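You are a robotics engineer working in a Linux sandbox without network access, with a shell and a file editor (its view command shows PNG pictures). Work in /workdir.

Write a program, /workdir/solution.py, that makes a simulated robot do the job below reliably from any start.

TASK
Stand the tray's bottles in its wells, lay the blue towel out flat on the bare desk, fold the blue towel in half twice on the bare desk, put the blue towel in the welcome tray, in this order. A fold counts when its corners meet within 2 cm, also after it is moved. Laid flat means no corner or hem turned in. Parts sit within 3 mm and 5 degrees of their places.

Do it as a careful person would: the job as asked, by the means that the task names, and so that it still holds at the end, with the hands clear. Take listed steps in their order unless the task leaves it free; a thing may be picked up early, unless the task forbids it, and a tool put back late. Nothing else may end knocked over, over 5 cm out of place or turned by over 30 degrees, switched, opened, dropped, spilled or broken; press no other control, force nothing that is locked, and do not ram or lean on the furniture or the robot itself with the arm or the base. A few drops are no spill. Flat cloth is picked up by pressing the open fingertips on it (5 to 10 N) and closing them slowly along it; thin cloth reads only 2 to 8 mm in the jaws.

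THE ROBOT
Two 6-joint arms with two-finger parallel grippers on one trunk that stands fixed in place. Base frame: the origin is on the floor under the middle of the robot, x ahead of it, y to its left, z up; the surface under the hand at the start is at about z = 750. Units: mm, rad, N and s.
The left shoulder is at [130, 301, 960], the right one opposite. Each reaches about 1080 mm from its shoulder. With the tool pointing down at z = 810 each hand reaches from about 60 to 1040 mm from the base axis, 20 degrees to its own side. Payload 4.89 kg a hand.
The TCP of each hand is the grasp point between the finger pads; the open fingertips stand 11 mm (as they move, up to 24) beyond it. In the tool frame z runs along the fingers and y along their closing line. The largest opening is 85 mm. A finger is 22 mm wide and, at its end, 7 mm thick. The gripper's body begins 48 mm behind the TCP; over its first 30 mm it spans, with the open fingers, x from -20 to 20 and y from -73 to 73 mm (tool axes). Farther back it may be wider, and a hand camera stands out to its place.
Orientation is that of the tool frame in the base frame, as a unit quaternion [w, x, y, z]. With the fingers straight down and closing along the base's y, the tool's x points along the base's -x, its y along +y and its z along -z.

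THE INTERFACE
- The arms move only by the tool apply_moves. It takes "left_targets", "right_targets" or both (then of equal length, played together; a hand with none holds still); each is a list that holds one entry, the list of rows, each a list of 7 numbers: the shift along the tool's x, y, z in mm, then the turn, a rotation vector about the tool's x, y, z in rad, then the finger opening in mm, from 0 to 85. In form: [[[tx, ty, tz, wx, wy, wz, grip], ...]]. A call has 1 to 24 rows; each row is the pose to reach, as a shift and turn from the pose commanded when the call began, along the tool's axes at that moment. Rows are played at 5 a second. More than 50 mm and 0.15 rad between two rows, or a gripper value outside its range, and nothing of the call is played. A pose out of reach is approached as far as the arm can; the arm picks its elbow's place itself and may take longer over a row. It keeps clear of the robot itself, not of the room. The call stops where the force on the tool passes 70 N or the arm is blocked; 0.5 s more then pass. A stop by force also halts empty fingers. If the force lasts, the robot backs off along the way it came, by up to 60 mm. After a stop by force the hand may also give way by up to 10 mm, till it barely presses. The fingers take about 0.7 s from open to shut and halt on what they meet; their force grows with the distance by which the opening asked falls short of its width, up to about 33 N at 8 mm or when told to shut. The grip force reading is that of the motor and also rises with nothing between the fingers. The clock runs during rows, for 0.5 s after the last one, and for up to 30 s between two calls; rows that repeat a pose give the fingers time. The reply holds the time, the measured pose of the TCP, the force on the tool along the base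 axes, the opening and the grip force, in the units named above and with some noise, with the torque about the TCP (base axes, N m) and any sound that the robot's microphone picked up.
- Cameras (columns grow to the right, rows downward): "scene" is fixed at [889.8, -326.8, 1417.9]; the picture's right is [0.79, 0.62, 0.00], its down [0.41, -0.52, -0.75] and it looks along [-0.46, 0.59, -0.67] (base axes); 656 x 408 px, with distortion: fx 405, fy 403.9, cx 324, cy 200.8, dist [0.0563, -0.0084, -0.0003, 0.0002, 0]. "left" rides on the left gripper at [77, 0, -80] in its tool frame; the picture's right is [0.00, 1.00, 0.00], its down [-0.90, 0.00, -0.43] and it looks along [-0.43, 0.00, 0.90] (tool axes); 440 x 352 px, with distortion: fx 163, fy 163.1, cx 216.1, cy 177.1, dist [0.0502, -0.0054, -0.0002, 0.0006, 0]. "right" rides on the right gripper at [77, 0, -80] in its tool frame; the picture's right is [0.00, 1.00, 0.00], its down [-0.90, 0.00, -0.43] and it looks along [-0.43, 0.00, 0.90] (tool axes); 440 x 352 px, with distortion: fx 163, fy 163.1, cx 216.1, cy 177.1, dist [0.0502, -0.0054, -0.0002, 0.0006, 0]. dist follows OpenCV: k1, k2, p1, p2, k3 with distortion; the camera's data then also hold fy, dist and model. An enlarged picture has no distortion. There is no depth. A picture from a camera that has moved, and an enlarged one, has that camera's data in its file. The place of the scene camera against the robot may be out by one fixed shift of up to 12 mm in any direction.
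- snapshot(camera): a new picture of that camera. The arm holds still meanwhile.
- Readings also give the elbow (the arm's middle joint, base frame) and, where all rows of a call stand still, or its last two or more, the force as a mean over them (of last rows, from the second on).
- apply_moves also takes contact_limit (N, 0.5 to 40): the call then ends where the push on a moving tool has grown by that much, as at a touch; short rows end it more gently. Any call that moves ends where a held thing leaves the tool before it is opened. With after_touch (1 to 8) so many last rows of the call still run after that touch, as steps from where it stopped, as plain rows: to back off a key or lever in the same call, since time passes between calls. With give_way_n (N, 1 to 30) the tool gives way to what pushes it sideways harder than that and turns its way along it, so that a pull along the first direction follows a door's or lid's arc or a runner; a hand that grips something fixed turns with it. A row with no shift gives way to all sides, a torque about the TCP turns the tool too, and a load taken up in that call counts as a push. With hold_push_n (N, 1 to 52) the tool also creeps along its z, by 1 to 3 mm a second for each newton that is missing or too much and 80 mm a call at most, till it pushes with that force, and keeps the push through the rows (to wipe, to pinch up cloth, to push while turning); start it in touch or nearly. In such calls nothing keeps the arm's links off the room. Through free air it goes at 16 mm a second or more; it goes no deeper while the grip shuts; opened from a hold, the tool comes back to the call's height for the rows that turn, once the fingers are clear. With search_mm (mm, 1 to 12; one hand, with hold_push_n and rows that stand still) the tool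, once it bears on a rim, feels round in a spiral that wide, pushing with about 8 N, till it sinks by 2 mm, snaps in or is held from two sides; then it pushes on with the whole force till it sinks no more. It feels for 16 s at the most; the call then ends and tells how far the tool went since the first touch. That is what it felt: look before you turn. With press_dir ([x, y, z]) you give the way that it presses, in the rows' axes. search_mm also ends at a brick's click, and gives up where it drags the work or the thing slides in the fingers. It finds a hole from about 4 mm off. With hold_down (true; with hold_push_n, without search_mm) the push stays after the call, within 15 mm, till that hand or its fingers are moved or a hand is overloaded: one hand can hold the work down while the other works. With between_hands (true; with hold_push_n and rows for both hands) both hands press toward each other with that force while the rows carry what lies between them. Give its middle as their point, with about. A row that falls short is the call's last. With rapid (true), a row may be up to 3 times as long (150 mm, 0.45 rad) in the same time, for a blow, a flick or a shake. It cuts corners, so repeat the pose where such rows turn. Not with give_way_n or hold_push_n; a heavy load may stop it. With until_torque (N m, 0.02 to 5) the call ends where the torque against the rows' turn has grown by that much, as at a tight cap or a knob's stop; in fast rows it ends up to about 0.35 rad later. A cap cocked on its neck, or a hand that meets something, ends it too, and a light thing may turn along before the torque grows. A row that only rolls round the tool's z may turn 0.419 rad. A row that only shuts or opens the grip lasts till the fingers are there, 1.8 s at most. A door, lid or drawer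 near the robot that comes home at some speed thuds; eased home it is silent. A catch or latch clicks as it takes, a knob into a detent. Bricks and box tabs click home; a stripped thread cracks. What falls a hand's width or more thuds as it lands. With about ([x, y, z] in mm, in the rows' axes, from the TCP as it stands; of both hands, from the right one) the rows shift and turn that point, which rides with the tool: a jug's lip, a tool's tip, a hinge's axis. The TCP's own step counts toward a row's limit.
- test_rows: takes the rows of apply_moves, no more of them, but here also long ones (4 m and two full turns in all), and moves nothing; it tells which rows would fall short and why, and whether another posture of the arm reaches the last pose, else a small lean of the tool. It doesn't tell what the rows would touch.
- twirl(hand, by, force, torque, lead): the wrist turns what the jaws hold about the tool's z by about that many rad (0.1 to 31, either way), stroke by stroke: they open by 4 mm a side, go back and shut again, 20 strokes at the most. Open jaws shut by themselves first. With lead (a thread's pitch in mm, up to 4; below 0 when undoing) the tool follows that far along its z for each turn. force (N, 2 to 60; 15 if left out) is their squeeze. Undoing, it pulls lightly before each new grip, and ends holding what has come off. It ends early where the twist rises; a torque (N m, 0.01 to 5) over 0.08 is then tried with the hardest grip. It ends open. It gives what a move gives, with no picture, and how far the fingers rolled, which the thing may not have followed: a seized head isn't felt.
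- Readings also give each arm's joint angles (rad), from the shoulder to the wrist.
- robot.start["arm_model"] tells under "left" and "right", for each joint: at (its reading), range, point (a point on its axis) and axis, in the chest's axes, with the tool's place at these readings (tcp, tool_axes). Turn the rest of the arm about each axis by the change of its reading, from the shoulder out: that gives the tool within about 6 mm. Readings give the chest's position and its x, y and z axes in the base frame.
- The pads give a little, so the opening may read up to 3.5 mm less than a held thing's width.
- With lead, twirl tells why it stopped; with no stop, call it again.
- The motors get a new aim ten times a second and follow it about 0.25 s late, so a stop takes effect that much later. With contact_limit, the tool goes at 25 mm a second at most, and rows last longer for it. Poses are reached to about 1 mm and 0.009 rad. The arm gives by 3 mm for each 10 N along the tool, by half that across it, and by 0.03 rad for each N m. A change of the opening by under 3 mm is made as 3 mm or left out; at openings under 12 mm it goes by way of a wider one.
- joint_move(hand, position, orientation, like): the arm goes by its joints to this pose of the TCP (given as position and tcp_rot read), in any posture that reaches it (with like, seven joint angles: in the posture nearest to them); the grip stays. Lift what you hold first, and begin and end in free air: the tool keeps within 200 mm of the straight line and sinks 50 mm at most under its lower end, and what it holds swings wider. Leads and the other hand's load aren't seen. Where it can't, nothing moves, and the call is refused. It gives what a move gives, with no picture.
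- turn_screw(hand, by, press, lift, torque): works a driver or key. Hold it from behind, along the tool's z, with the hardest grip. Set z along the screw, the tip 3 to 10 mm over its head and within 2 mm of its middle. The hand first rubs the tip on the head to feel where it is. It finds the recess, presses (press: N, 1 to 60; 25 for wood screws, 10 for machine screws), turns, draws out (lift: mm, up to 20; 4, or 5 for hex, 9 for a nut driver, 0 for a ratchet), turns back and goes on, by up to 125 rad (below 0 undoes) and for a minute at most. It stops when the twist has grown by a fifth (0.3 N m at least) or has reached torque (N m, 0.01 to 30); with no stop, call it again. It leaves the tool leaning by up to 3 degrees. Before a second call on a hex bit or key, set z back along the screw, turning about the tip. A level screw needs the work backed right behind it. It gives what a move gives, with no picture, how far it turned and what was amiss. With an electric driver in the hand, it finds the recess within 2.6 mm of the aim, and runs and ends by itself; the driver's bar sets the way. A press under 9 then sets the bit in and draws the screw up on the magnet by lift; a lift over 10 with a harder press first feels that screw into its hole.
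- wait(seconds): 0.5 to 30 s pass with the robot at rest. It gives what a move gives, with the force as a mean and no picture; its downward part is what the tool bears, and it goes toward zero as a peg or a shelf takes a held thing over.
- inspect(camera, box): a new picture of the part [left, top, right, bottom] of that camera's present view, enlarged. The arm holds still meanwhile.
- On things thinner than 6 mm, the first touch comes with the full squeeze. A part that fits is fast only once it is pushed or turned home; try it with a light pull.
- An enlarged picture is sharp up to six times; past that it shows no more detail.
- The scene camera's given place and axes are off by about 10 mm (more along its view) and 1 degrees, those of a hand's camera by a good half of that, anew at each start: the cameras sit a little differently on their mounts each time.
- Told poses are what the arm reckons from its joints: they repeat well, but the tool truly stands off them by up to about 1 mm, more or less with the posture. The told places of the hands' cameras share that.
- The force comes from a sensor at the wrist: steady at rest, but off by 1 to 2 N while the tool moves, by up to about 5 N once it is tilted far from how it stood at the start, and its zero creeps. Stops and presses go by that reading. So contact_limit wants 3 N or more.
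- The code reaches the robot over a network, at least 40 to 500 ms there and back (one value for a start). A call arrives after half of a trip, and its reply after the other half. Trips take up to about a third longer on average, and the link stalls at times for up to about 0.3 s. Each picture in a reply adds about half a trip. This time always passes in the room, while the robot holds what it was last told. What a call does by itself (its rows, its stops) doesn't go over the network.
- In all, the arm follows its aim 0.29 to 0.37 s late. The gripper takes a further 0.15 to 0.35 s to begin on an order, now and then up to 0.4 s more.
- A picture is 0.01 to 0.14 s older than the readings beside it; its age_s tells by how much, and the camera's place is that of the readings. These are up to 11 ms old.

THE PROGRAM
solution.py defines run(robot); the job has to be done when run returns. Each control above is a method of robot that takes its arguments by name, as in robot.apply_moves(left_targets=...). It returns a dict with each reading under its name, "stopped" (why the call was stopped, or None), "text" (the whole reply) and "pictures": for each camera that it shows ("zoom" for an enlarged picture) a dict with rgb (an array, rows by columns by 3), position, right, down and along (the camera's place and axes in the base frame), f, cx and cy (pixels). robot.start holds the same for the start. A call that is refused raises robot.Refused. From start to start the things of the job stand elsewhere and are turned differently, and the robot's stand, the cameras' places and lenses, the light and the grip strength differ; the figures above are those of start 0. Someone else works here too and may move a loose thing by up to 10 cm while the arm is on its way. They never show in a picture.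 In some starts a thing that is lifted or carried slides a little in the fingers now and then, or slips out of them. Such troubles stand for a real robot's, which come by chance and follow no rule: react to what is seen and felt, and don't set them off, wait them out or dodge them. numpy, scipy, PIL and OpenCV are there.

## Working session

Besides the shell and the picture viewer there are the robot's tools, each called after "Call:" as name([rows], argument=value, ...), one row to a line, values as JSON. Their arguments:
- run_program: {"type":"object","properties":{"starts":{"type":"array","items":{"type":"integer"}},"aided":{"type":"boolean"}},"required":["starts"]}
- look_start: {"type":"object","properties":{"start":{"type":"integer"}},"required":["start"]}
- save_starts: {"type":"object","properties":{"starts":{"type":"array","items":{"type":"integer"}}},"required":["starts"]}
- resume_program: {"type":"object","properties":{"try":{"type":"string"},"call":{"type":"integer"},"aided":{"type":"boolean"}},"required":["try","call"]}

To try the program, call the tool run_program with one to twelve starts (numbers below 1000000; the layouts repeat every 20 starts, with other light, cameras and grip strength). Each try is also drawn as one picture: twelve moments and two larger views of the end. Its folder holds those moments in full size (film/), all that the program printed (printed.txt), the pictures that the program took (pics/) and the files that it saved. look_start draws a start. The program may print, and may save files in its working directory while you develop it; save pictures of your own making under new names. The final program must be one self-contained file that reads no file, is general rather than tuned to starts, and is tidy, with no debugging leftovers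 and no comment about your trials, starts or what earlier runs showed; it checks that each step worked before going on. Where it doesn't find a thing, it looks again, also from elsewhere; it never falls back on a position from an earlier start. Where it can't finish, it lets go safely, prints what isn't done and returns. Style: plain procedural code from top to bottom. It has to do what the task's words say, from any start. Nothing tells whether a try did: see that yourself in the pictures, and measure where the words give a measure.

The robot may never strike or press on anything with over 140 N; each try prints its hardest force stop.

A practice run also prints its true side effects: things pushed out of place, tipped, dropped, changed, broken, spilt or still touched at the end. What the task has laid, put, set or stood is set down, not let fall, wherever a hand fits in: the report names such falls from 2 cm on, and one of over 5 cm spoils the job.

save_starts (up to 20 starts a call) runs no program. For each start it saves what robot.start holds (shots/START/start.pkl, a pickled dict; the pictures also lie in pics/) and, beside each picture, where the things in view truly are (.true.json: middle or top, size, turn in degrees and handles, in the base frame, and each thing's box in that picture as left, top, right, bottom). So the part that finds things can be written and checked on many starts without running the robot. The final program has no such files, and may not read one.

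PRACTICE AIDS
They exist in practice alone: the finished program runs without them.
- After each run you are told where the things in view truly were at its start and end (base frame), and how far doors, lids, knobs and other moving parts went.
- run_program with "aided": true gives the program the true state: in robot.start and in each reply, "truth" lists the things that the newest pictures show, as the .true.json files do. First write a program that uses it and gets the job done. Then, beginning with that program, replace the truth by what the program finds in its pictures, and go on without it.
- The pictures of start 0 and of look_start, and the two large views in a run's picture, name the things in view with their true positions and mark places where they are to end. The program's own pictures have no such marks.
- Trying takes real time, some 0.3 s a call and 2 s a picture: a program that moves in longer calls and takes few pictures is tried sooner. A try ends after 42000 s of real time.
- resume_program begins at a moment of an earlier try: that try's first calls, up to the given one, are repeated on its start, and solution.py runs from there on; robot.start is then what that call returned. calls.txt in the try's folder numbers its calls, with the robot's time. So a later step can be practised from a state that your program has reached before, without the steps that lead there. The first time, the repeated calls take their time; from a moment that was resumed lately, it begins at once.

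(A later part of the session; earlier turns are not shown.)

Call:
run_program(starts=[0,11,17,6], aided=true)

```text
start 0: the program ran to its end; ended at 670 s after 280 calls; force stops 0; side effects: wel towel is still touched; picture: runs/018_start0/film.png
truly, at the start (base frame, mm): welcome tray middle [592.0, 103.0, 764.0], turned -86.0 degrees; mouthwash bottle middle [565.0, 206.0, 798.0], turned -86.0 degrees; mouthwash bottle middle [615.0, 138.0, 798.0], turned -86.0 degrees; mouthwash bottle middle [580.0, 63.0, 798.0], turned -86.0 degrees; blue towel middle [641.0, 472.0, 771.0], its own corners [[656.0, 516.0, 753.0], [717.0, 399.0, 753.0], [638.0, 362.0, 753.0], [549.0, 562.0, 753.0]], 29% lying open; bare desk top [665.0, 294.0, 750.0], turned -90.0 degrees; welcome tray top [590.0, 136.0, 756.0], turned -86.0 degrees; white box middle [863.0, 50.0, 825.0], turned -93.0 degrees
truly, at the end (base frame, mm): welcome tray middle [592.0, 103.0, 764.0], turned -86.0 degrees; mouthwash bottle middle [539.0, -34.0, 798.0], turned -81.0 degrees; mouthwash bottle middle [602.0, -29.0, 798.0], turned -80.0 degrees; mouthwash bottle middle [667.0, -24.0, 798.0], turned -94.0 degrees; blue towel middle [594.0, 123.0, 769.0], its own corners [[538.0, 221.0, 769.0], [508.0, 208.0, 767.0], [496.0, 195.0, 759.0], [533.0, 221.0, 778.0]], 28% lying open; bare desk top [665.0, 294.0, 750.0], turned -90.0 degrees; welcome tray top [590.0, 136.0, 756.0], turned -86.0 degrees; white box middle [863.0, 50.0, 825.0], turned -93.0 degrees; thick USB cable middle [970.0, 266.0, 759.0]
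trouble a hand fell short

start 11: the program ran to its end; ended at 610 s after 256 calls; force stops 0; side effects: wel towel is still touched; picture: runs/018_start11/film.png
truly, at the start (base frame, mm): welcome tray middle [497.0, -68.0, 764.0], turned -94.0 degrees; mouthwash bottle middle [484.0, 38.0, 798.0], turned -94.0 degrees; mouthwash bottle middle [524.0, -37.0, 798.0], turned -94.0 degrees; mouthwash bottle middle [479.0, -106.0, 798.0], turned -94.0 degrees; blue towel middle [510.0, 312.0, 770.0], its own corners [[518.0, 358.0, 753.0], [584.0, 251.0, 754.0], [512.0, 190.0, 762.0], [403.0, 392.0, 753.0]], 31% lying open; bare desk top [565.0, 144.0, 750.0], turned -90.0 degrees; welcome tray top [499.0, -35.0, 756.0], turned -94.0 degrees; white box middle [762.0, -100.0, 825.0], turned -93.0 degrees; thick USB cable middle [870.0, 116.0, 759.0]
truly, at the end (base frame, mm): welcome tray middle [497.0, -68.0, 764.0], turned -94.0 degrees; mouthwash bottle middle [424.0, -196.0, 798.0], turned -102.0 degrees; mouthwash bottle middle [488.0, -201.0, 798.0], turned -86.0 degrees; mouthwash bottle middle [552.0, -205.0, 798.0], turned -100.0 degrees; blue towel middle [505.0, 0.0, 780.0], its own corners [[420.0, 74.0, 759.0], [477.0, 78.0, 759.0], [464.0, 116.0, 778.0], [443.0, 88.0, 780.0]], 25% lying open; bare desk top [565.0, 144.0, 750.0], turned -90.0 degrees; welcome tray top [499.0, -36.0, 756.0], turned -94.0 degrees; white box middle [762.0, -100.0, 825.0], turned -93.0 degrees; small USB charger middle [904.0, -116.0, 761.0], turned -11.0 degrees; thick USB cable middle [870.0, 116.0, 759.0]; thick USB cable USB-C plug middle [927.0, -68.0, 753.0], turned -145.0 degrees; camera base middle [934.0, 5.0, 760.0], turned -128.0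 degrees
trouble a hand fell short

start 17: the program ran to its end; ended at 701 s after 320 calls; force stops 0; side effects: wel towel on the floor; picture: runs/018_start17/film.png
truly, at the start (base frame, mm): welcome tray middle [580.0, 159.0, 764.0], turned 94.0 degrees; mouthwash bottle middle [607.0, 55.0, 798.0], turned 94.0 degrees; mouthwash bottle middle [557.0, 124.0, 798.0], turned 94.0 degrees; mouthwash bottle middle [592.0, 199.0, 798.0], turned 94.0 degrees; blue towel middle [618.0, 460.0, 771.0], its own corners [[625.0, 508.0, 753.0], [696.0, 398.0, 753.0], [622.0, 340.0, 755.0], [516.0, 547.0, 753.0]], 29% lying open; bare desk top [665.0, 294.0, 750.0], turned -90.0 degrees; welcome tray top [582.0, 126.0, 756.0], turned 94.0 degrees; white box middle [863.0, 50.0, 825.0], turned -93.0 degrees
truly, at the end (base frame, mm): welcome tray middle [580.0, 158.0, 764.0], turned 94.0 degrees; mouthwash bottle middle [506.0, 285.0, 798.0], turned 100.0 degrees; mouthwash bottle middle [571.0, 289.0, 798.0], turned 99.0 degrees; mouthwash bottle middle [634.0, 294.0, 798.0], turned 86.0 degrees; blue towel middle [452.0, 368.0, 18.0], its own corners [[403.0, 490.0, 35.0], [617.0, 414.0, 47.0], [380.0, 479.0, 30.0], [276.0, 296.0, 3.0]], 35% lying open; bare desk top [665.0, 294.0, 750.0], turned -90.0 degrees; welcome tray top [582.0, 125.0, 756.0], turned 94.0 degrees
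trouble the towel was not found

start 6: the program ran to its end; ended at 842 s after 374 calls; force stops 0; side effects: none; picture: runs/018_start6/film.png
truly, at the start (base frame, mm): welcome tray middle [629.0, 148.0, 764.0], turned -84.0 degrees; mouthwash bottle middle [598.0, 250.0, 798.0], turned -84.0 degrees; mouthwash bottle middle [650.0, 183.0, 798.0], turned -84.0 degrees; mouthwash bottle middle [618.0, 107.0, 798.0], turned -84.0 degrees; blue towel middle [717.0, 511.0, 771.0], its own corners [[723.0, 557.0, 753.0], [794.0, 447.0, 753.0], [730.0, 392.0, 758.0], [614.0, 594.0, 754.0]], 29% lying open; bare desk top [715.0, 344.0, 750.0], turned -90.0 degrees; welcome tray top [625.0, 180.0, 756.0], turned -84.0 degrees
truly, at the end (base frame, mm): welcome tray middle [629.0, 147.0, 764.0], turned -84.0 degrees; mouthwash bottle middle [579.0, 10.0, 798.0], turned -77.0 degrees; mouthwash bottle middle [642.0, 16.0, 798.0], turned -77.0 degrees; mouthwash bottle middle [706.0, 23.0, 798.0], turned -91.0 degrees; blue towel middle [676.0, 561.0, 755.0], its own corners [[764.0, 369.0, 761.0], [757.0, 762.0, 760.0], [528.0, 753.0, 754.0], [551.0, 355.0, 755.0]], 86% lying open; bare desk top [715.0, 344.0, 750.0], turned -90.0 degrees; welcome tray top [625.0, 180.0, 756.0], turned -84.0 degrees
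trouble the towel does not lie flat
```

```bash
cd /workdir; ls; wc -l src/*.py dev/*.py; cat src/a_core.py
```

```text
__pycache__
dev
pics
runs
shots
solution.py
src
start0
view
   205 src/a_core.py
   126 src/b_see.py
    99 src/c_tray.py
   197 src/d_bottles.py
   228 src/e_cloth.py
   114 src/f_flat.py
    80 src/g_fold.py
   186 dev/base.py
    30 dev/e1.py
    30 dev/e2.py
    69 dev/e3.py
    80 dev/e4.py
   235 dev/e5.py
    34 dev/e6.py
    72 dev/hem.py
    57 dev/hooks.py
    42 dev/kin.py
    13 dev/lay.py
    13 dev/lib.py
    14 dev/montage.py
    12 dev/mp.py
    29 dev/r_all.py
    19 dev/r_bottles.py
    23 dev/r_common.py
    27 dev/r_grip.py
    28 dev/r_mid.py
    42 dev/r_seat.py
    88 dev/see1.py
  2192 total
"""Stands the bottles in the tray's wells, lays the towel flat, folds it twice and puts it in the tray.

Lengths are in mm and angles in rad, in the base frame. All seeing is done with the hand cameras.
"""
from itertools import combinations, product

import cv2
import numpy as np
from scipy.ndimage import gaussian_filter1d, map_coordinates, maximum_filter1d
from scipy.optimize import least_squares
from scipy.spatial.transform import Rotation

# The robot
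HANDS = ("left", "right")
SIDE = {"left": 1, "right": -1}
ARM_BASE = {"left": np.array([60.0, 420.0]), "right": np.array([60.0, -420.0])}
SHOULDER_Z = 960.0
CAMERA = np.array([77.0, 0.0, -80.0])
HAND_BALLS = np.array([[0, 0, -60, 26], [0, 42, -40, 22], [0, -42, -40, 22], [0, 0, -105, 42], [0, 0, -160, 44],
                       [0, 0, -230, 62], [*CAMERA, 28]], float)  # x, y, z in the tool frame, and radius

# The things
DESK = 750.0
DESK_DEPTH = 450.0
TRAY_FLOOR, TRAY_RIM = 756.0, 778.0
WELL_MOUTH = 776.5
TRAY_HALF = np.array([165.0, 105.0])
WELLS_FROM_MIDDLE, WELL_PITCH, WELL_RADIUS = 132.0, 63.0, 16.0
COMPARTMENT_FROM_MIDDLE, COMPARTMENT_HALF = 33.0, np.array([124.0, 97.0])
BOTTLE_HEIGHT, BOTTLE_WIDTH, CAP_DEPTH = 84.0, 30.0, 9.0
BOTTLE_GRIP = 43.0  # the height of the TCP over the foot of a held bottle
TOWEL_LONG, TOWEL_SHORT = 399.0, 295.0

UP = np.array([0.0, 0.0, 1.0])

hand = {h: {"fix": np.zeros(6)} for h in HANDS}  # the latest readings, and the camera's correction
world = {}                                       # the robot, and what has been seen of the room


class Trouble(Exception):
    """A step did not work."""


# ---------------------------------------------------------------- geometry

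def unit(v):
    return np.asarray(v, float) / np.linalg.norm(v)


def norm(v):
    return np.linalg.norm(v, axis=-1)


def heading(v):
    return np.arctan2(v[1], v[0])


def toward(angle):
    return np.array([np.cos(angle), np.sin(angle)])


def across(v):
    """v turned a quarter turn to the left."""
    return np.stack([-v[..., 1], v[..., 0]], -1)


def wrap(angle, period=2 * np.pi):
    return (angle + period / 2) % period - period / 2


def at(xy, z):
    xy = np.asarray(xy, float)
    return np.stack(np.broadcast_arrays(xy[..., 0], xy[..., 1], z), -1)


def turned(rotation_vector):
    return Rotation.from_rotvec(rotation_vector).as_matrix()


def down(yaw=0.0, lean=0.0, lean_to=np.pi):
    """The tool pointing down, its jaws closing along y turned by yaw, its tip leaning toward the heading lean_to."""
    return turned(at(-lean * across(toward(lean_to)), 0)) @ turned(yaw * UP) @ np.diag([-1.0, 1.0, -1.0])


def tip_length(opening):
    """How far the fingertips stand beyond the TCP."""
    return np.interp(opening, [0, 20, 45, 65, 85], [24, 24, 22, 18, 11])


def reaches(h, p, R):
    """Whether the arm gets to this pose with its elbow and wrist off their stops."""
    wrist = p - 242 * R[:, 2] - at(ARM_BASE[h], SHOULDER_Z)
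    if norm(wrist[:2]) < 180:
        return False
    plane = toward(heading(wrist) + SIDE[h] * np.arcsin(133 / norm(wrist[:2])))
    link = unit(np.cross(R[:, 2], at(across(plane), 0)))
    joint = wrist - 100 * link
    roll = np.arctan2(link @ R[:, 1], -link @ R[:, 0])
    return 150 < np.hypot(joint[:2] @ plane, joint[2]) < 806 and abs(roll) < 2.85


def tray_axes():
    return np.c_[world["tray"]["axis"], across(world["tray"]["axis"])]


def compartment():
    return world["tray"]["middle"] + COMPARTMENT_FROM_MIDDLE * world["tray"]["axis"]


def hand_balls(p, R):
    return p + HAND_BALLS[:, :3] @ R.T


def clears(p, R, bottles=()):
    """Whether the hand keeps off the desk, the wall, the tray, the bottles and what stands behind the tray."""
    c, radius = hand_balls(p, R), HAND_BALLS[:, 3] + 4
    tray = world["tray"]
    local = (c[:, :2] - tray["middle"]) @ tray_axes()
    gaps = [c[:, 2] - DESK, world["wall"] - c[:, 1],
            norm(np.maximum(np.c_[np.abs(local) - TRAY_HALF, c[:, 2] - TRAY_RIM], 0)),
            norm(np.maximum(np.c_[world["behind"][0] - c[:, 0], c[:, 1] - world["behind"][1], c[:, 2] - DESK - 160], 0))]
    for bottle in (*tray["wells"], *bottles):
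        gaps.append(norm(np.maximum(np.c_[norm(c[:, :2] - bottle) - 14, c[:, 2] - TRAY_FLOOR - BOTTLE_HEIGHT], 0)))
    return bool(np.all(np.array(gaps) > radius))


# ---------------------------------------------------------------- moving

def read(reply):
    for h in HANDS:
        if h + "_position" in reply:
            w, x, y, z = reply[h + "_tcp_rot"]
            hand[h].update(p=np.array(reply[h + "_position"], float), R=Rotation.from_quat([x, y, z, w]).as_matrix(),
                           opening=reply[h + "_opening"])
    dev_read(reply)  # dev
    return reply


def play(paths, **options):
    """Plays (position, orientation, grip) rows for one hand or both; tells why they were stopped, or None."""
    for first in range(0, len(next(iter(paths.values()))), 24):
        targets = {}
        for h, path in paths.items():
            p0, R0 = hand[h]["p"], hand[h]["R"]
            rows = [[*R0.T @ (p - p0), *Rotation.from_matrix(R0.T @ R).as_rotvec(), grip] for p, R, grip in path[first:first + 24]]
            targets[h + "_targets"] = [np.array(rows).tolist()]
            hand[h]["grip"] = rows[-1][6]
        try:
            stopped = read(world["robot"].apply_moves(**targets, **options))["stopped"]
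        except world["robot"].Refused as refusal:
            raise Trouble(f"a move was refused: {refusal}")
        if stopped:
            return stopped
    return None


def route(legs, speed=240.0, rest=0, **options):
    """Moves through (position, orientation, grip) waypoints, where None keeps what was before; tells why it stopped."""
    paths = {h: [(hand[h]["p"], hand[h]["R"], hand[h]["grip"])] for h in legs}
    for waypoints in zip(*legs.values()):
        steps = {}
        for h, (p, R, grip) in zip(legs, waypoints):
            p0, R0, grip0 = paths[h][-1]
            steps[h] = (np.zeros(3) if p is None else p - p0,
                        np.zeros(3) if R is None else Rotation.from_matrix(R0.T @ R).as_rotvec(),
                        grip0 if grip is None else grip)
        count = int(np.ceil(max(max(5 * norm(shift) / speed, norm(turn) / 0.135, 1) for shift, turn, _ in steps.values())))
        for h, (shift, turn, grip) in steps.items():
            p0, R0, _ = paths[h][-1]
            paths[h] += [(p0 + shift * i / count, R0 @ turned(turn * i / count), grip) for i in range(1, count + 1)]
    stopped = play({h: path[1:] + path[-1:] * rest for h, path in paths.items()}, **options)
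    if not stopped and any(norm(hand[h]["p"] - paths[h][-1][0]) > 10 for h in legs):
        return "a hand fell short"
    return stopped


def travel(legs, **options):
    """A route that has to run to its end."""
    stopped = route(legs, **options)
    if stopped:
        raise Trouble(stopped)


def move(h, p=None, R=None, grip=None, **options):
    travel({h: [(p, R, grip)]}, **options)


def touch_down(h, lowest, force=4):
    """Lowers the hand till it touches; False if it gets to the height lowest without a touch."""
    return route({h: [(at(hand[h]["p"], lowest), None, None)]}, speed=25, contact_limit=force) is not None


def rise(h, z):
    """The waypoint straight over the hand at the height z or above, drawn in as far as the arm's reach asks."""
    p, R = at(hand[h]["p"], max(z, hand[h]["p"][2])), hand[h]["R"]
    for _ in range(12):
        if not reaches(h, p, R) and norm(p[:2] - ARM_BASE[h]) > 600:
            p = p - at(10 * unit(p[:2] - ARM_BASE[h]), 0)
    return p, None, None


def parking(h):
    """Waypoints that take an empty hand out of the other one's way."""
    p = [460, world.get("tray_end", -220) - 280, 1040] if h == "right" else [470, 620, 1080]
    return [rise(h, 930), (np.array(p, float), down(), 85)]
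```

```bash
cd /workdir; cat src/e_cloth.py src/f_flat.py
```

```text
# ---------------------------------------------------------------- seeing the towel

def on_desk(depth, side):
    """The point so far behind the desk's front edge and so far to the left of the tray."""
    return np.array([world["front"] + depth, world["tray_end"] + side])


def area(outline):
    return cv2.contourArea(outline.astype(np.float32), True)


def towel_outline(pic, z):
    """The outline of the largest blue patch, anticlockwise on the level z with a point every 2 mm, or None."""
    r, _, b = channels(pic)
    near = cv2.dilate(towel_mask(pic), np.ones((5, 5)))
    blueness = cv2.resize(np.where(near, (b - r) / (b + r + 10), -0.2), None, fx=3, fy=3)
    contours = cv2.findContours((blueness > 0.03).astype(np.uint8), cv2.RETR_EXTERNAL, cv2.CHAIN_APPROX_NONE)[0]
    largest = max(contours, key=cv2.contourArea, default=None)
    if largest is None or len(largest) < 200:
        return None
    points = gaussian_filter1d(on_level(pic, (largest[:, 0] - 1) / 3, z), 2, axis=0, mode="wrap")
    points = points if area(points) > 0 else points[::-1]
    way = np.r_[0, np.cumsum(norm(np.diff(points, axis=0)))]
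    return np.stack([np.interp(np.arange(0, way[-1], 2.0), way, c) for c in points.T], -1)


def survey(middle=None, z=DESK + 4):
    """The outline of the whole towel, seen from above."""
    middle = on_desk(190, 220) if middle is None else middle
    for attempt in range(6):
        travel({"left": [rise("left", 880), (at(middle + [40, 0], min(1070 + 30 * attempt, 1150)), down(0, 0.15), 85)]}, rest=1)
        pic = picture("left", [85, 20, 355, 236])
        outline = towel_outline(pic, z)
        log("survey", None if outline is None else round(area(outline) / 1000), towel_truth())  # dev
        if outline is not None and in_view(pic, at(outline, z), 3).all():
            world["outline"] = outline
            return outline
        middle = on_desk(190, (0, 400)[attempt % 2]) if outline is None else np.clip(outline.mean(0), on_desk(40, -200), on_desk(300, 400))
    raise Trouble("the towel was not found")


def still_there(h):
    """Whether this hand's camera shows bare ground all round the outline that was last seen, and no ground inside it."""
    pic = picture(h, [60, 100, 380, 351])
    outline = world["outline"]
    inward = across(np.roll(outline, -5, 0) - np.roll(outline, 5, 0)) / 20
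    r, _, b = channels(pic)
    blue, ground = towel_mask(pic).astype(float), (r > 1.4 * b + 6).astype(float)
    near = norm(outline - hand[h]["p"][:2]) < 170
    wrong = [sample(pic, mask, points) * (near & in_view(pic, points))
             for mask, points in ((blue, at(outline - 12 * inward, DESK + 20)), (ground, at(outline + 12 * inward, DESK + 4)))]
    log("still", np.sum(wrong, axis=1).round())  # dev
    return np.sum(wrong[1]) < 15


def straight_fit(points):
    """A point on the line through these points, its direction, and how far they stray from it."""
    middle = points.mean(0)
    way = np.linalg.svd(points - middle, full_matrices=False)[2][0]
    return middle, way * np.sign(way @ (points[-1] - points[0])), np.abs((points - middle) @ across(way)).max()


def tip_at(outline, i):
    """The outline's tip at this index; a square, crisp one is likely to be one of the towel's own corners."""
    a, way_in, stray_in = straight_fit(outline[np.arange(i - 22, i - 2) % len(outline)])
    b, way_out, stray_out = straight_fit(outline[np.arange(i + 3, i + 23) % len(outline)])
    tip = {"index": i, "point": outline[i], "square": False}
    if abs(way_in @ way_out) < 0.17 and max(stray_in, stray_out) < 1.5:
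        meet = a + way_in * ((b - a) @ across(way_out)) / (way_in @ across(way_out))
        if norm(outline - meet).min() < 4:
            tip.update(point=meet, square=True)
    return tip


def tips(outline):
    before, after = outline - np.roll(outline, 8, 0), np.roll(outline, -8, 0) - outline
    bend = wrap(heading(after.T) - heading(before.T))
    return [tip_at(outline, i) for i in np.flatnonzero((bend > 0.7) & (bend == maximum_filter1d(bend, 17, mode="wrap")))]


def inward_at(outline, point):
    """The direction from this point of the outline into the cloth."""
    around = point + np.array(list(product(range(-40, 41, 4), repeat=2)))
    contour = outline.astype(np.float32)
    return unit(np.mean([p for p in around if norm(p - point) < 42 and cv2.pointPolygonTest(contour, tuple(p), False) > 0], 0) - point)


def as_rectangle(outline):
    """The outline's four outermost tips, anticlockwise with a long side first, and the lengths of the sides."""
    box = cv2.boxPoints(cv2.minAreaRect(outline.astype(np.float32)))
    u, v = sorted((box[1] - box[0], box[2] - box[1]), key=norm, reverse=True)
    u = unit(u)
    corners = [tip_at(outline, np.argmax(outline @ (a * u + b * across(u)))) for a, b in ((-1, -1), (1, -1), (1, 1), (-1, 1))]
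    points = np.array([corner["point"] for corner in corners])
    sides = norm(np.roll(points, -1, 0) - points)
    log("rect", sides.round(), [int(c["square"]) for c in corners], round(area(outline) / 1000, 1))  # dev
    return points, sides, all(corner["square"] for corner in corners)


def on_bare_desk(outline):
    tray = np.abs((outline - world["tray"]["middle"]) @ tray_axes()) - TRAY_HALF
    depths = outline[:, 0] - world["front"]
    return tray.max(1).min() > 2 and depths.min() > 8 and depths.max() < DESK_DEPTH - 12


def lies_flat(outline):
    """Whether the towel shows its full size and four crisp corners."""
    _, sides, square = as_rectangle(outline)
    return square and np.all(np.abs(sides - [TOWEL_LONG, TOWEL_SHORT] * 2) < 14) and area(outline) > 0.965 * TOWEL_LONG * TOWEL_SHORT


# ---------------------------------------------------------------- handling the towel

HOLD_YAW = {"left": np.pi / 2, "right": -np.pi / 2}  # the jaws close along x and the cameras face each other


def room_for_fingers(point, R, width):
    """Whether both fingertips come down on the desk or on the floor of the tray's compartment."""
    ends = point + np.array(list(product((-11, 11), (-width / 2 - 7, width / 2 + 7)))) @ R[:2, :2].T
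    off_tray = (np.abs((ends - world["tray"]["middle"]) @ tray_axes()) > TRAY_HALF + 3).any(1)
    in_compartment = (np.abs((ends - compartment()) @ tray_axes()) < COMPARTMENT_HALF - 3).all()
    return in_compartment or off_tray.all() and np.all(np.abs(ends[:, 0] - world["front"] - DESK_DEPTH / 2) < DESK_DEPTH / 2 + 4)


def pinch_poses(h, point, yaw, width, freedom=0.0):
    """The (cost, position, orientation) of each way to put both fingertips on this point, about this yaw, best first."""
    poses = []
    for twist in np.arange(-int(freedom / 0.26), int(freedom / 0.26) + 1) * 0.26:
        for lean in np.arange(-12, 13) * 0.07 if room_for_fingers(point, down(yaw + twist), width) else ():
            R = down(yaw + twist, lean, yaw + twist)
            p = at(point, DESK + 11 * abs(np.sin(lean))) - tip_length(width) * R[:, 2]
            if reaches(h, p, R) and reaches(h, p + 75 * UP, R) and clears(p, R):
                poses.append((abs(twist) + abs(lean), p, R))
    return sorted(poses, key=lambda pose: pose[0])


def hands_apart(left, right):
    gaps = norm(hand_balls(*left)[:, None] - hand_balls(*right)) - HAND_BALLS[:, 3] - HAND_BALLS[:, 3:]
    return gaps.min() > 25


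def pair_poses(a, b, width, freedom=0.0):
    """Poses for both hands that pinch these two points across the line between them, or None."""
    right, left = (a, b) if (b - a) @ toward(1.15) > 0 else (b, a)
    yaw = heading(left - right)
    rights, lefts = pinch_poses("right", right, yaw - np.pi, width, freedom), pinch_poses("left", left, yaw, width, freedom)
    for r, l in sorted(product(rights[:30], lefts[:30]), key=lambda pair: pair[0][0] + pair[1][0]):
        if hands_apart(l[1:], r[1:]):
            return {"left": l[1:], "right": r[1:]}
    return None


def hover(poses, width):
    """Brings the hands over their poses, and makes sure that the towel has not been moved meanwhile."""
    travel({h: [rise(h, 900), (p + 75 * UP, R, width)] for h, (p, R) in poses.items()}, rest=1)
    if not still_there("left"):
        raise Trouble("the towel is no longer where it was")


def pinch(poses, width, thickness=1.2):
    """Presses the open fingertips on the cloth and shuts them along it, wider if they catch less than this thickness."""
    hover(poses, width)
    travel({h: [(p + 25 * UP, None, None)] for h, (p, R) in poses.items()})
    for h, (p, R) in poses.items():
        for opening in (width, width + 14):
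            touch_down(h, p[2] - 10)
            rows = [(hand[h]["p"], R, grip) for grip in (opening, opening, *np.linspace(opening - 4, 0, 8), 0)]
            play({h: rows}, hold_push_n=7, press_dir=(-R[2]).tolist())
            move(h, hand[h]["p"] + 6 * UP)
            log("pinch", hands())  # dev
            if hand[h]["opening"] > thickness:
                break
            move(h, grip=width + 14, rest=3)
            move(h, p + 25 * UP + at(7 * unit(world["outline"].mean(0) - p[:2] + 1e-6), 0) * (thickness < 3))
        else:
            raise Trouble("the jaws did not catch the towel")


def hold_pose(h, p, yaw=None):
    """How a hand holds the towel at this point: upright, or leaning outward as far as its reach asks."""
    outward = unit(p[:2] - ARM_BASE[h])
    for lean in np.arange(0.15 * (h == "right"), 1.0, 0.05):
        R = down(HOLD_YAW[h] if yaw is None else yaw, lean, heading(outward))
        if reaches(h, p + at(12 * outward, 0), R):
            break
    return p, R, None


def check_held(hands):
    if any(hand[h]["opening"] < 1.2 for h in hands):
        raise Trouble("the towel slipped out of the jaws")


def carry(paths, yaw=None, speed=120, rest=0):
    """Takes the held towel through these points."""
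    travel({h: [hold_pose(h, p, yaw) for p in path] for h, path in paths.items()}, speed=speed, rest=rest)
    check_held(paths)


def lift(hands, z):
    travel({h: [rise(h, z)] for h in hands}, speed=130)
    check_held(hands)


def lay_down(ends, way, length, yaw=None, floor=DESK):
    """Brushes the hanging towel's foot over the floor and lowers the rest onto it, till the hands stand over these ends."""
    carry({h: [at(end - (length + 60) * way, floor + length + 10)] for h, end in ends.items()}, yaw, rest=3)
    carry({h: [at(end - way * part * (length + 60), floor + 42 + part * (length - 32)) for part in (0.6, 0.3, 0)] for h, end in ends.items()}, yaw)


def let_go(hands, width, way):
    travel({h: [(None, None, width)] for h in hands}, rest=3)
    travel({h: [(hand[h]["p"] + at(15 * way, 45), None, None)] for h in hands}, speed=80)
    if "right" in hands:
        travel({"right": parking("right")})


def put_towel_down():
    """Lowers the towel onto the desk if a hand has lifted it, and frees both hands."""
    holding = [h for h in HANDS if hand[h]["grip"] == 0 and hand[h]["opening"] > 1.2 and hand[h]["p"][2] > 800]
    if holding:
        ends = {h: np.clip(hand[h]["p"][:2], on_desk(230, 60 if len(holding) > 1 or h == "right" else 200), on_desk(230, 450)) for h in holding}
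        route({h: [rise(h, 1000 if h == "right" else 1100), hold_pose(h, at(end, 1000)), hold_pose(h, at(end, 800))] for h, end in ends.items()}, speed=120)
    route({h: [(None, None, 50)] for h in HANDS}, rest=3)
    route({h: [rise(h, 930)] for h in HANDS}, speed=120)
    route({"right": parking("right")})


# ---------------------------------------------------------------- laying the towel flat

def edge_from(outline, tip, step, squares):
    """The far end of the fairly straight stretch of the outline that starts at this tip, and whether it is a square tip."""
    indices = (tip["index"] + step * np.arange(min(240, len(outline) // 2))) % len(outline)
    run, farthest = outline[indices] - outline[indices[0]], None
    for k in np.flatnonzero((norm(run) > 195) & (norm(run) < TOWEL_LONG + 15)):
        inward = step * run[:k] @ across(unit(run[k]))
        if indices[k] in squares and norm(run[k]) > 220 and inward.min() > -40 and inward.max() < 70:
            return squares[indices[k]], True
        if np.abs(inward).max() < 0.04 * norm(run[k]):
            farthest = outline[indices[k]]
    return farthest, False


def holds(outline):
    """Pairs of points by which to hold the towel, the most promising first: whole hems, parts of hems, far tips."""
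    found, all_tips = [], tips(outline)
    squares = {tip["index"]: tip["point"] for tip in all_tips if tip["square"]}
    for tip, step in product([tip for tip in all_tips if tip["square"]], (1, -1)):
        a, (b, whole) = tip["point"], edge_from(outline, tip, step, squares)
        if b is not None and not (whole and step < 0) and area(outline) > 0.36 * TOWEL_LONG * TOWEL_SHORT:
            length, along = norm(b - a), unit(b - a)
            inset = 24 * step * across(along)
            worth = 2000 + length + 250 * (length > TOWEL_SHORT + 20) + 120 * whole - (a + b)[0] / 4
            found.append((worth, a + inset + 15 * along, b + inset - 15 * along, 36, f"edge {whole} {length:.0f}"))
    for a, b in combinations([tip["point"] for tip in all_tips], 2):
        if 215 < norm(a - b) < 460:
            worth = norm(a - b) - 0.7 * (a + b)[0]
            found.append((worth, a + 26 * inward_at(outline, a), b + 26 * inward_at(outline, b), 42, f"tips {norm(a - b):.0f}"))
    return [hold[1:] for hold in sorted(found, key=lambda hold: -hold[0])]


def spread(poses, width):
    """Hangs the towel taut between the hands, lowers it before the desk's edge and draws it over the edge onto the desk."""
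    pinch(poses, width)
    lift(HANDS, 900)
    right, left = hand["right"]["p"][:2], hand["left"]["p"][:2]
    span, angle = norm(left - right), heading(left - right)
    base = on_desk(90, 45)
    paths = {h: [] for h in HANDS}
    for part in (1 / 3, 2 / 3, 1):
        paths["right"].append(at(right + part * (base - right), 900 + 190 * part))
        paths["left"].append(paths["right"][-1] + at(span * toward(angle + part * (np.pi / 2 - angle)), 0))
    carry(paths, speed=150, rest=2)
    widest = min(base[1] + 430, world["wall"] - 90)
    if abs(span + 30 - TOWEL_LONG) > 6 and route({"left": [(at([base[0], widest], 1090), None, None)]}, speed=20, contact_limit=3):
        move("left", hand["left"]["p"] - [0, 4, 0], rest=2)
    log("taut", round(span), hands(), towel_truth())  # dev
    check_held(HANDS)
    sides = {h: hand[h]["p"][1] for h in HANDS}
    last = 280 if sides["left"] - sides["right"] > 300 else 310
    for stage in (((-33, 1090), (-33, 835)), ((last - 75, 825), (last, 790))):
        carry({h: [np.array([world["front"] + depth, sides[h], z]) for depth, z in stage] for h in HANDS})
    let_go(HANDS, 40, toward(0))


def pinch_by_tip(outline, worth):
    """Pinches the towel with the left hand near the best point of its outline that the hand gets to."""
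    for point in sorted(outline[::8], key=worth, reverse=True):
        inward = inward_at(outline, point)
        poses = pinch_poses("left", point + 28 * inward, wrap(heading(inward) - np.pi / 2 - 0.5, np.pi) + 0.5, 44, 0.8)
        if poses:
            return pinch({"left": poses[0][1:]}, 44)
    raise Trouble("the towel lies out of reach")


def bring_within_reach(outline, shake):
    """Drags the towel to the middle of the bare desk; or hangs it from one tip and lays it down there in a line."""
    shift = on_desk(150, 200) - outline.mean(0)
    log("shift", shift.round(), shake)  # dev
    if shake or not 25 < norm(shift) < 170:
        pinch_by_tip(outline, lambda point: norm(point - outline.mean(0)))
        lift(["left"], 1000)
        carry({"left": [at(hand["left"]["p"], 1220), at(on_desk(150, 70), 1220)]}, 0, rest=3)
        carry({"left": [at(on_desk(150, 70), 1130), at(on_desk(150, 220), 1030), at(on_desk(150, 430), 800)]}, 0)
    else:
        pinch_by_tip(outline, lambda point: point @ shift)
        end = np.clip(hand["left"]["p"][:2] + shift, on_desk(30, 60), [world["front"] + 380, world["wall"] - 100])
        travel({"left": [(at(hand["left"]["p"], 795), None, None), (at(end, 790), None, None)]}, speed=100)
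    let_go(["left"], 50, unit(shift))


def lay_out_flat():
    """Spreads the towel again and again till it lies flat, its long sides across the desk's depth; gives the first fold's poses."""
    best, stalls, shifted = 0, 0, False
    for _ in range(16):
        outline = survey()
        if lies_flat(outline) and on_bare_desk(outline):
            poses = midline_poses(outline)
            if poses:
                return poses
        stalls = 0 if area(outline) > 1.03 * best else stalls + 1
        best = max(best, area(outline))
        try:
            choices = holds(outline)
            log("holds", [c[3] for c in choices[:4]], "stalls", stalls)  # dev
            for a, b, width, kind in choices[max(stalls - 2, 0):][:4 if shifted else 1]:
                poses = pair_poses(a, b, width, 1.3)
                if poses:
                    log("spread", kind, rel([a, b]))  # dev
                    spread(poses, width)
                    shifted = False
                    break
            else:
                bring_within_reach(outline, shifted or stalls > 4)
                best, shifted = best * (stalls <= 4), True
        except Trouble as trouble:
            log("trouble", trouble, hands())  # dev
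            put_towel_down()
            best = 0
    raise Trouble("the towel does not lie flat")
```

```bash
cd /workdir; cat src/g_fold.py dev/r_all.py dev/hooks.py dev/r_common.py dev/lib.py dev/mk.sh
```

```text
# ---------------------------------------------------------------- folding, and into the tray

def midline_poses(outline):
    """Poses that pinch the flat towel at the middles of its short sides, or None."""
    corners = as_rectangle(outline)[0]
    a, b = (corners[0] + corners[3]) / 2, (corners[1] + corners[2]) / 2
    along = unit(b - a)
    bias = [-3, 0]
    return pair_poses(a + 18 * along + bias, b - 18 * along + bias, 36) if abs(along[1]) > 0.9 else None


def first_fold(poses):
    """Lifts the towel by its midline, so that its halves hang together, and lays them down to one side."""
    pinch(poses, 36)
    span = norm(hand["left"]["p"][:2] - hand["right"]["p"][:2])
    lift(HANDS, DESK + 170)
    end = on_desk(235, 50)
    lay_down({"right": end, "left": end + [0, span]}, toward(0), 157)
    let_go(HANDS, 36, toward(0))
    outline = survey()
    as_rectangle(outline)
    return outline


def second_fold(outline, way):
    """Lifts the strip by its middle and lays its halves down together, the fold leading along this way."""
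    corners = as_rectangle(outline)[0]
    a, b = (corners[0] + corners[3]) / 2, (corners[1] + corners[2]) / 2
    along = unit(b - a) * np.sign((b - a) @ way)
    waist = outline[np.abs((outline - (a + b) / 2) @ along) < 60] @ across(along)
    middle = (a + b) / 2 - 4 * along
    middle += across(along) * (waist.mean() - middle @ across(along) + corners.mean(0) @ across(along) - middle @ across(along)) / 2
    poses = pinch_poses("left", middle, wrap(heading(along) - np.pi / 2, np.pi), 64)
    if not poses:
        raise Trouble("the folded towel lies out of reach")
    pinch({"left": poses[0][1:]}, 64, 6.5)
    lift(["left"], DESK + 215)
    lay_down({"left": on_desk(170, 250) + 90 * way}, way, 200, wrap(heading(way) - np.pi / 2, np.pi))
    let_go(["left"], 50, way)
    outline = survey(on_desk(170, 250), DESK + 10)
    as_rectangle(outline)
    return outline


def take_by_fold(outline, way, lean=0.87, width=44, depth=6):
    """Grips the folded towel's last fold from above and below, with the hand aslant."""
    corners = as_rectangle(outline)[0]
    along = unit(corners[1] + corners[2] - corners[0] - corners[3])
    along *= np.sign(along @ way)
    offsets = outline - corners.mean(0)
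    fold = corners.mean(0) + along * (offsets[np.abs(offsets @ across(along)) < 15] @ along).max()
    R = down(wrap(heading(along) - np.pi / 2, np.pi), lean, heading(-along))
    lower = R[:, 1] * -np.sign(R[2, 1])
    p = at(fold - depth * along, DESK + 1.5) - tip_length(width) * R[:, 2] - (width / 2 + 7) * lower
    start = p + at(30 * along, 0)
    if not (reaches("left", start + 75 * UP, R) and clears(p + 8 * UP, R)):
        raise Trouble("the folded towel lies out of reach")
    hover({"left": (start, R)}, width)
    move("left", start + 15 * UP)
    touch_down("left", start[2] - 6)
    move("left", hand["left"]["p"] + 2 * UP)
    move("left", hand["left"]["p"] + p - start, speed=40)
    move("left", grip=0, rest=2)
    log("fold gripped", hands(), towel_truth())  # dev
    check_held(["left"])


def lay_in_tray():
    way = -world["tray"]["axis"]
    yaw = wrap(heading(way) - np.pi / 2, np.pi)
    carry({"left": [at(hand["left"]["p"][:2] - 40 * way, 900), at(hand["left"]["p"][:2] - 90 * way, DESK + 310)]}, yaw)
    end = compartment() + 88 * way
    carry({"left": [at(end - 260 * way, DESK + 310)]}, yaw)
    lay_down({"left": end}, way, 200, yaw, TRAY_FLOOR)
    let_go(["left"], 40, -way / 5)
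    outline = survey(compartment(), TRAY_FLOOR + 10)
    corners = as_rectangle(outline)[0]
    log("in tray", ((corners - compartment()) @ tray_axes()).round().tolist())  # dev

def run(robot):
    world["robot"] = robot
    read(robot.start)
    for h in HANDS:
        hand[h]["grip"] = 85
    try:
        travel({"left": parking("left")})
        find_tray(calibrate())
        travel({"right": parking("right")})
        find_desk()
        travel({"left": parking("left")})
        stand_bottles()
        travel({"right": parking("right")})
        log("=== flat", D["n"] - 1)
        poses = lay_out_flat()
        log("=== fold1", D["n"] - 1)
        outline = first_fold(poses)
        log("=== fold2", D["n"] - 1)
        way = np.array([0, -np.sign(world["tray"]["axis"][1])])
        outline = second_fold(outline, way)
        log("=== tray", D["n"] - 1)
        take_by_fold(outline, way)
        lay_in_tray()
        print("ok")
    except Trouble as trouble:
        print("trouble", trouble)
        log("trouble", trouble, hands())
    log("end")


import pickle, time
D = {"n": 0, "log": open("log.txt", "w"), "t": 0}

def log(*a):
    D["log"].write(f"{D['t']:.0f} " + " ".join(str(x) for x in a) + "\n"); D["log"].flush()

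def rel(P):
    P = np.array(P, float)
    P[..., 0] -= world.get("front", 0); P[..., 1] -= world.get("tray_end", 0)
    return str(P.round().astype(int).tolist()).replace(" ", "")

def dev_read(reply):
    D["n"] += 1
    D["t"] = reply.get("t", D["t"])
    if reply.get("truth"):
        D["truth"] = reply["truth"]
    if reply.get("stopped") and "changed by as much" not in reply["stopped"]:
        log("STOP", reply["stopped"][:150], hands())
    D["last"] = reply

def hands():
    return " ".join(f"{h[0]}{rel(hand[h]['p'])}o={hand[h]['opening']}" for h in HANDS)

def dev_keep(h, pic):
    pickle.dump((pic, D.get("truth"), {h: dict(hand[h]) for h in HANDS}, {k: v for k, v in world.items() if k != "robot"}), open(f"{D['n'] - 1:03d}_{h[0]}.pkl", "wb"))

def truth(name):
    return [t for t in D.get("truth", []) if t["name"] == name]

def towel_truth():
    t = truth("blue towel")
    if not t: return ""
    c = np.array(t[0]['own_corners'])
    d = norm(c[:, None] - c)
    extra = f" SPREAD {d.max():.0f}" if d.max() < 80 else f" PAIRS {np.sort(d, 1)[:, 1].max():.0f}" if np.sort(d, 1)[:, 1].max() < 50 else ""
    return f"open {t[0]['lies_open']} top {t[0]['top_z']:.0f} {rel(c)}{extra}"

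def tray_truth(wells, bottles):
    T = [t for t in truth("welcome tray") if "centre" in t]
    out = ""
    if T:
        a = np.radians(T[0]["yaw"]); c = np.array(T[0]["centre"][:2]) + 132 * toward(a)
        out += f"wellerr {(wells.mean(0) - c).round(1)}"
        W = [c + k * 63 * across(toward(a)) for k in (-1, 0, 1)]
        for t in truth("mouthwash bottle"):
            p = np.array(t["centre"][:2])
            e = min([b - p for b in bottles], key=norm).round() if bottles else None
            out += f" | z{t['centre'][2]:.0f} t{t['tilt']} w{min(norm(w - p) for w in W):.0f}"
    return out

def held_truth():
    T = truth("mouthwash bottle")
    if not T: return ""
    b = min(T, key=lambda t: norm(np.array(t["centre"][:2]) - hand["right"]["p"][:2]))
    return f"held {(np.array(b['centre']) - hand['right']['p']).round()} tilt {b['tilt']}"

def setup(robot, s=None):
    world["robot"] = robot
    read(robot.start)
    for h in HANDS:
        hand[h]["grip"] = 85 if hand[h]["opening"] > 12 else 0
    read(robot.snapshot(camera="scene"))
    desk = truth("bare desk")[0]["top"]
    tr = [t for t in truth("welcome tray") if "centre" in t][0]
    u = toward(np.radians(tr["yaw"]))
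    v = across(u) * np.sign(across(u)[0])
    note_tray(np.array([tr["centre"][:2] + 132 * u + k * 63 * v for k in (-1, 0, 1)]), -u)
    world.update(front=desk[0] - 225, wall=desk[1] + 642, behind=(world["tray"]["high"][0] + 10, world["tray"]["high"][1] - 30))

def true_corners():
    return np.array(truth("blue towel")[0]["own_corners"])

def quad(P):
    return [P[np.argmax(P @ d)] for d in ([-1, -1], [-1, 1], [1, 1], [1, -1])]   # NR NL FL FR

def scene(tag):
    pic = read(world["robot"].inspect(camera="scene", box=[300, 60, 600, 300]))["pictures"]["zoom"]
    dev_keep("s", pic); log(tag, hands(), towel_truth())
import os,sys,glob,pickle,numpy as np,cv2
sys.path.insert(0,'/workdir/dev')
os.chdir('/tmp')
exec(''.join(open(f).read() for f in sorted(glob.glob('/workdir/src/*.py'))+['/workdir/dev/hooks.py']))
os.chdir('/workdir')
from lay import lay
np.set_printoptions(precision=1,suppress=True,linewidth=200)
def load(f): return pickle.load(open(f,'rb'))
def set_layout(s):
    f,Y0,w,tr,cs,d=lay(s)
    u = toward(np.radians(tr["yaw"])); v = across(u) * np.sign(across(u)[0])
    note_tray(np.array([tr["centre"][:2] + 132 * u + k * 63 * v for k in (-1, 0, 1)]), -u)
    world.update(front=d[0] - 225, wall=d[1] + 642, behind=(world["tray"]["high"][0] + 10, world["tray"]["high"][1] - 30))
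#!/bin/bash
cd /workdir; cat "$@" > solution.py; python3 -m py_compile solution.py && echo built
```

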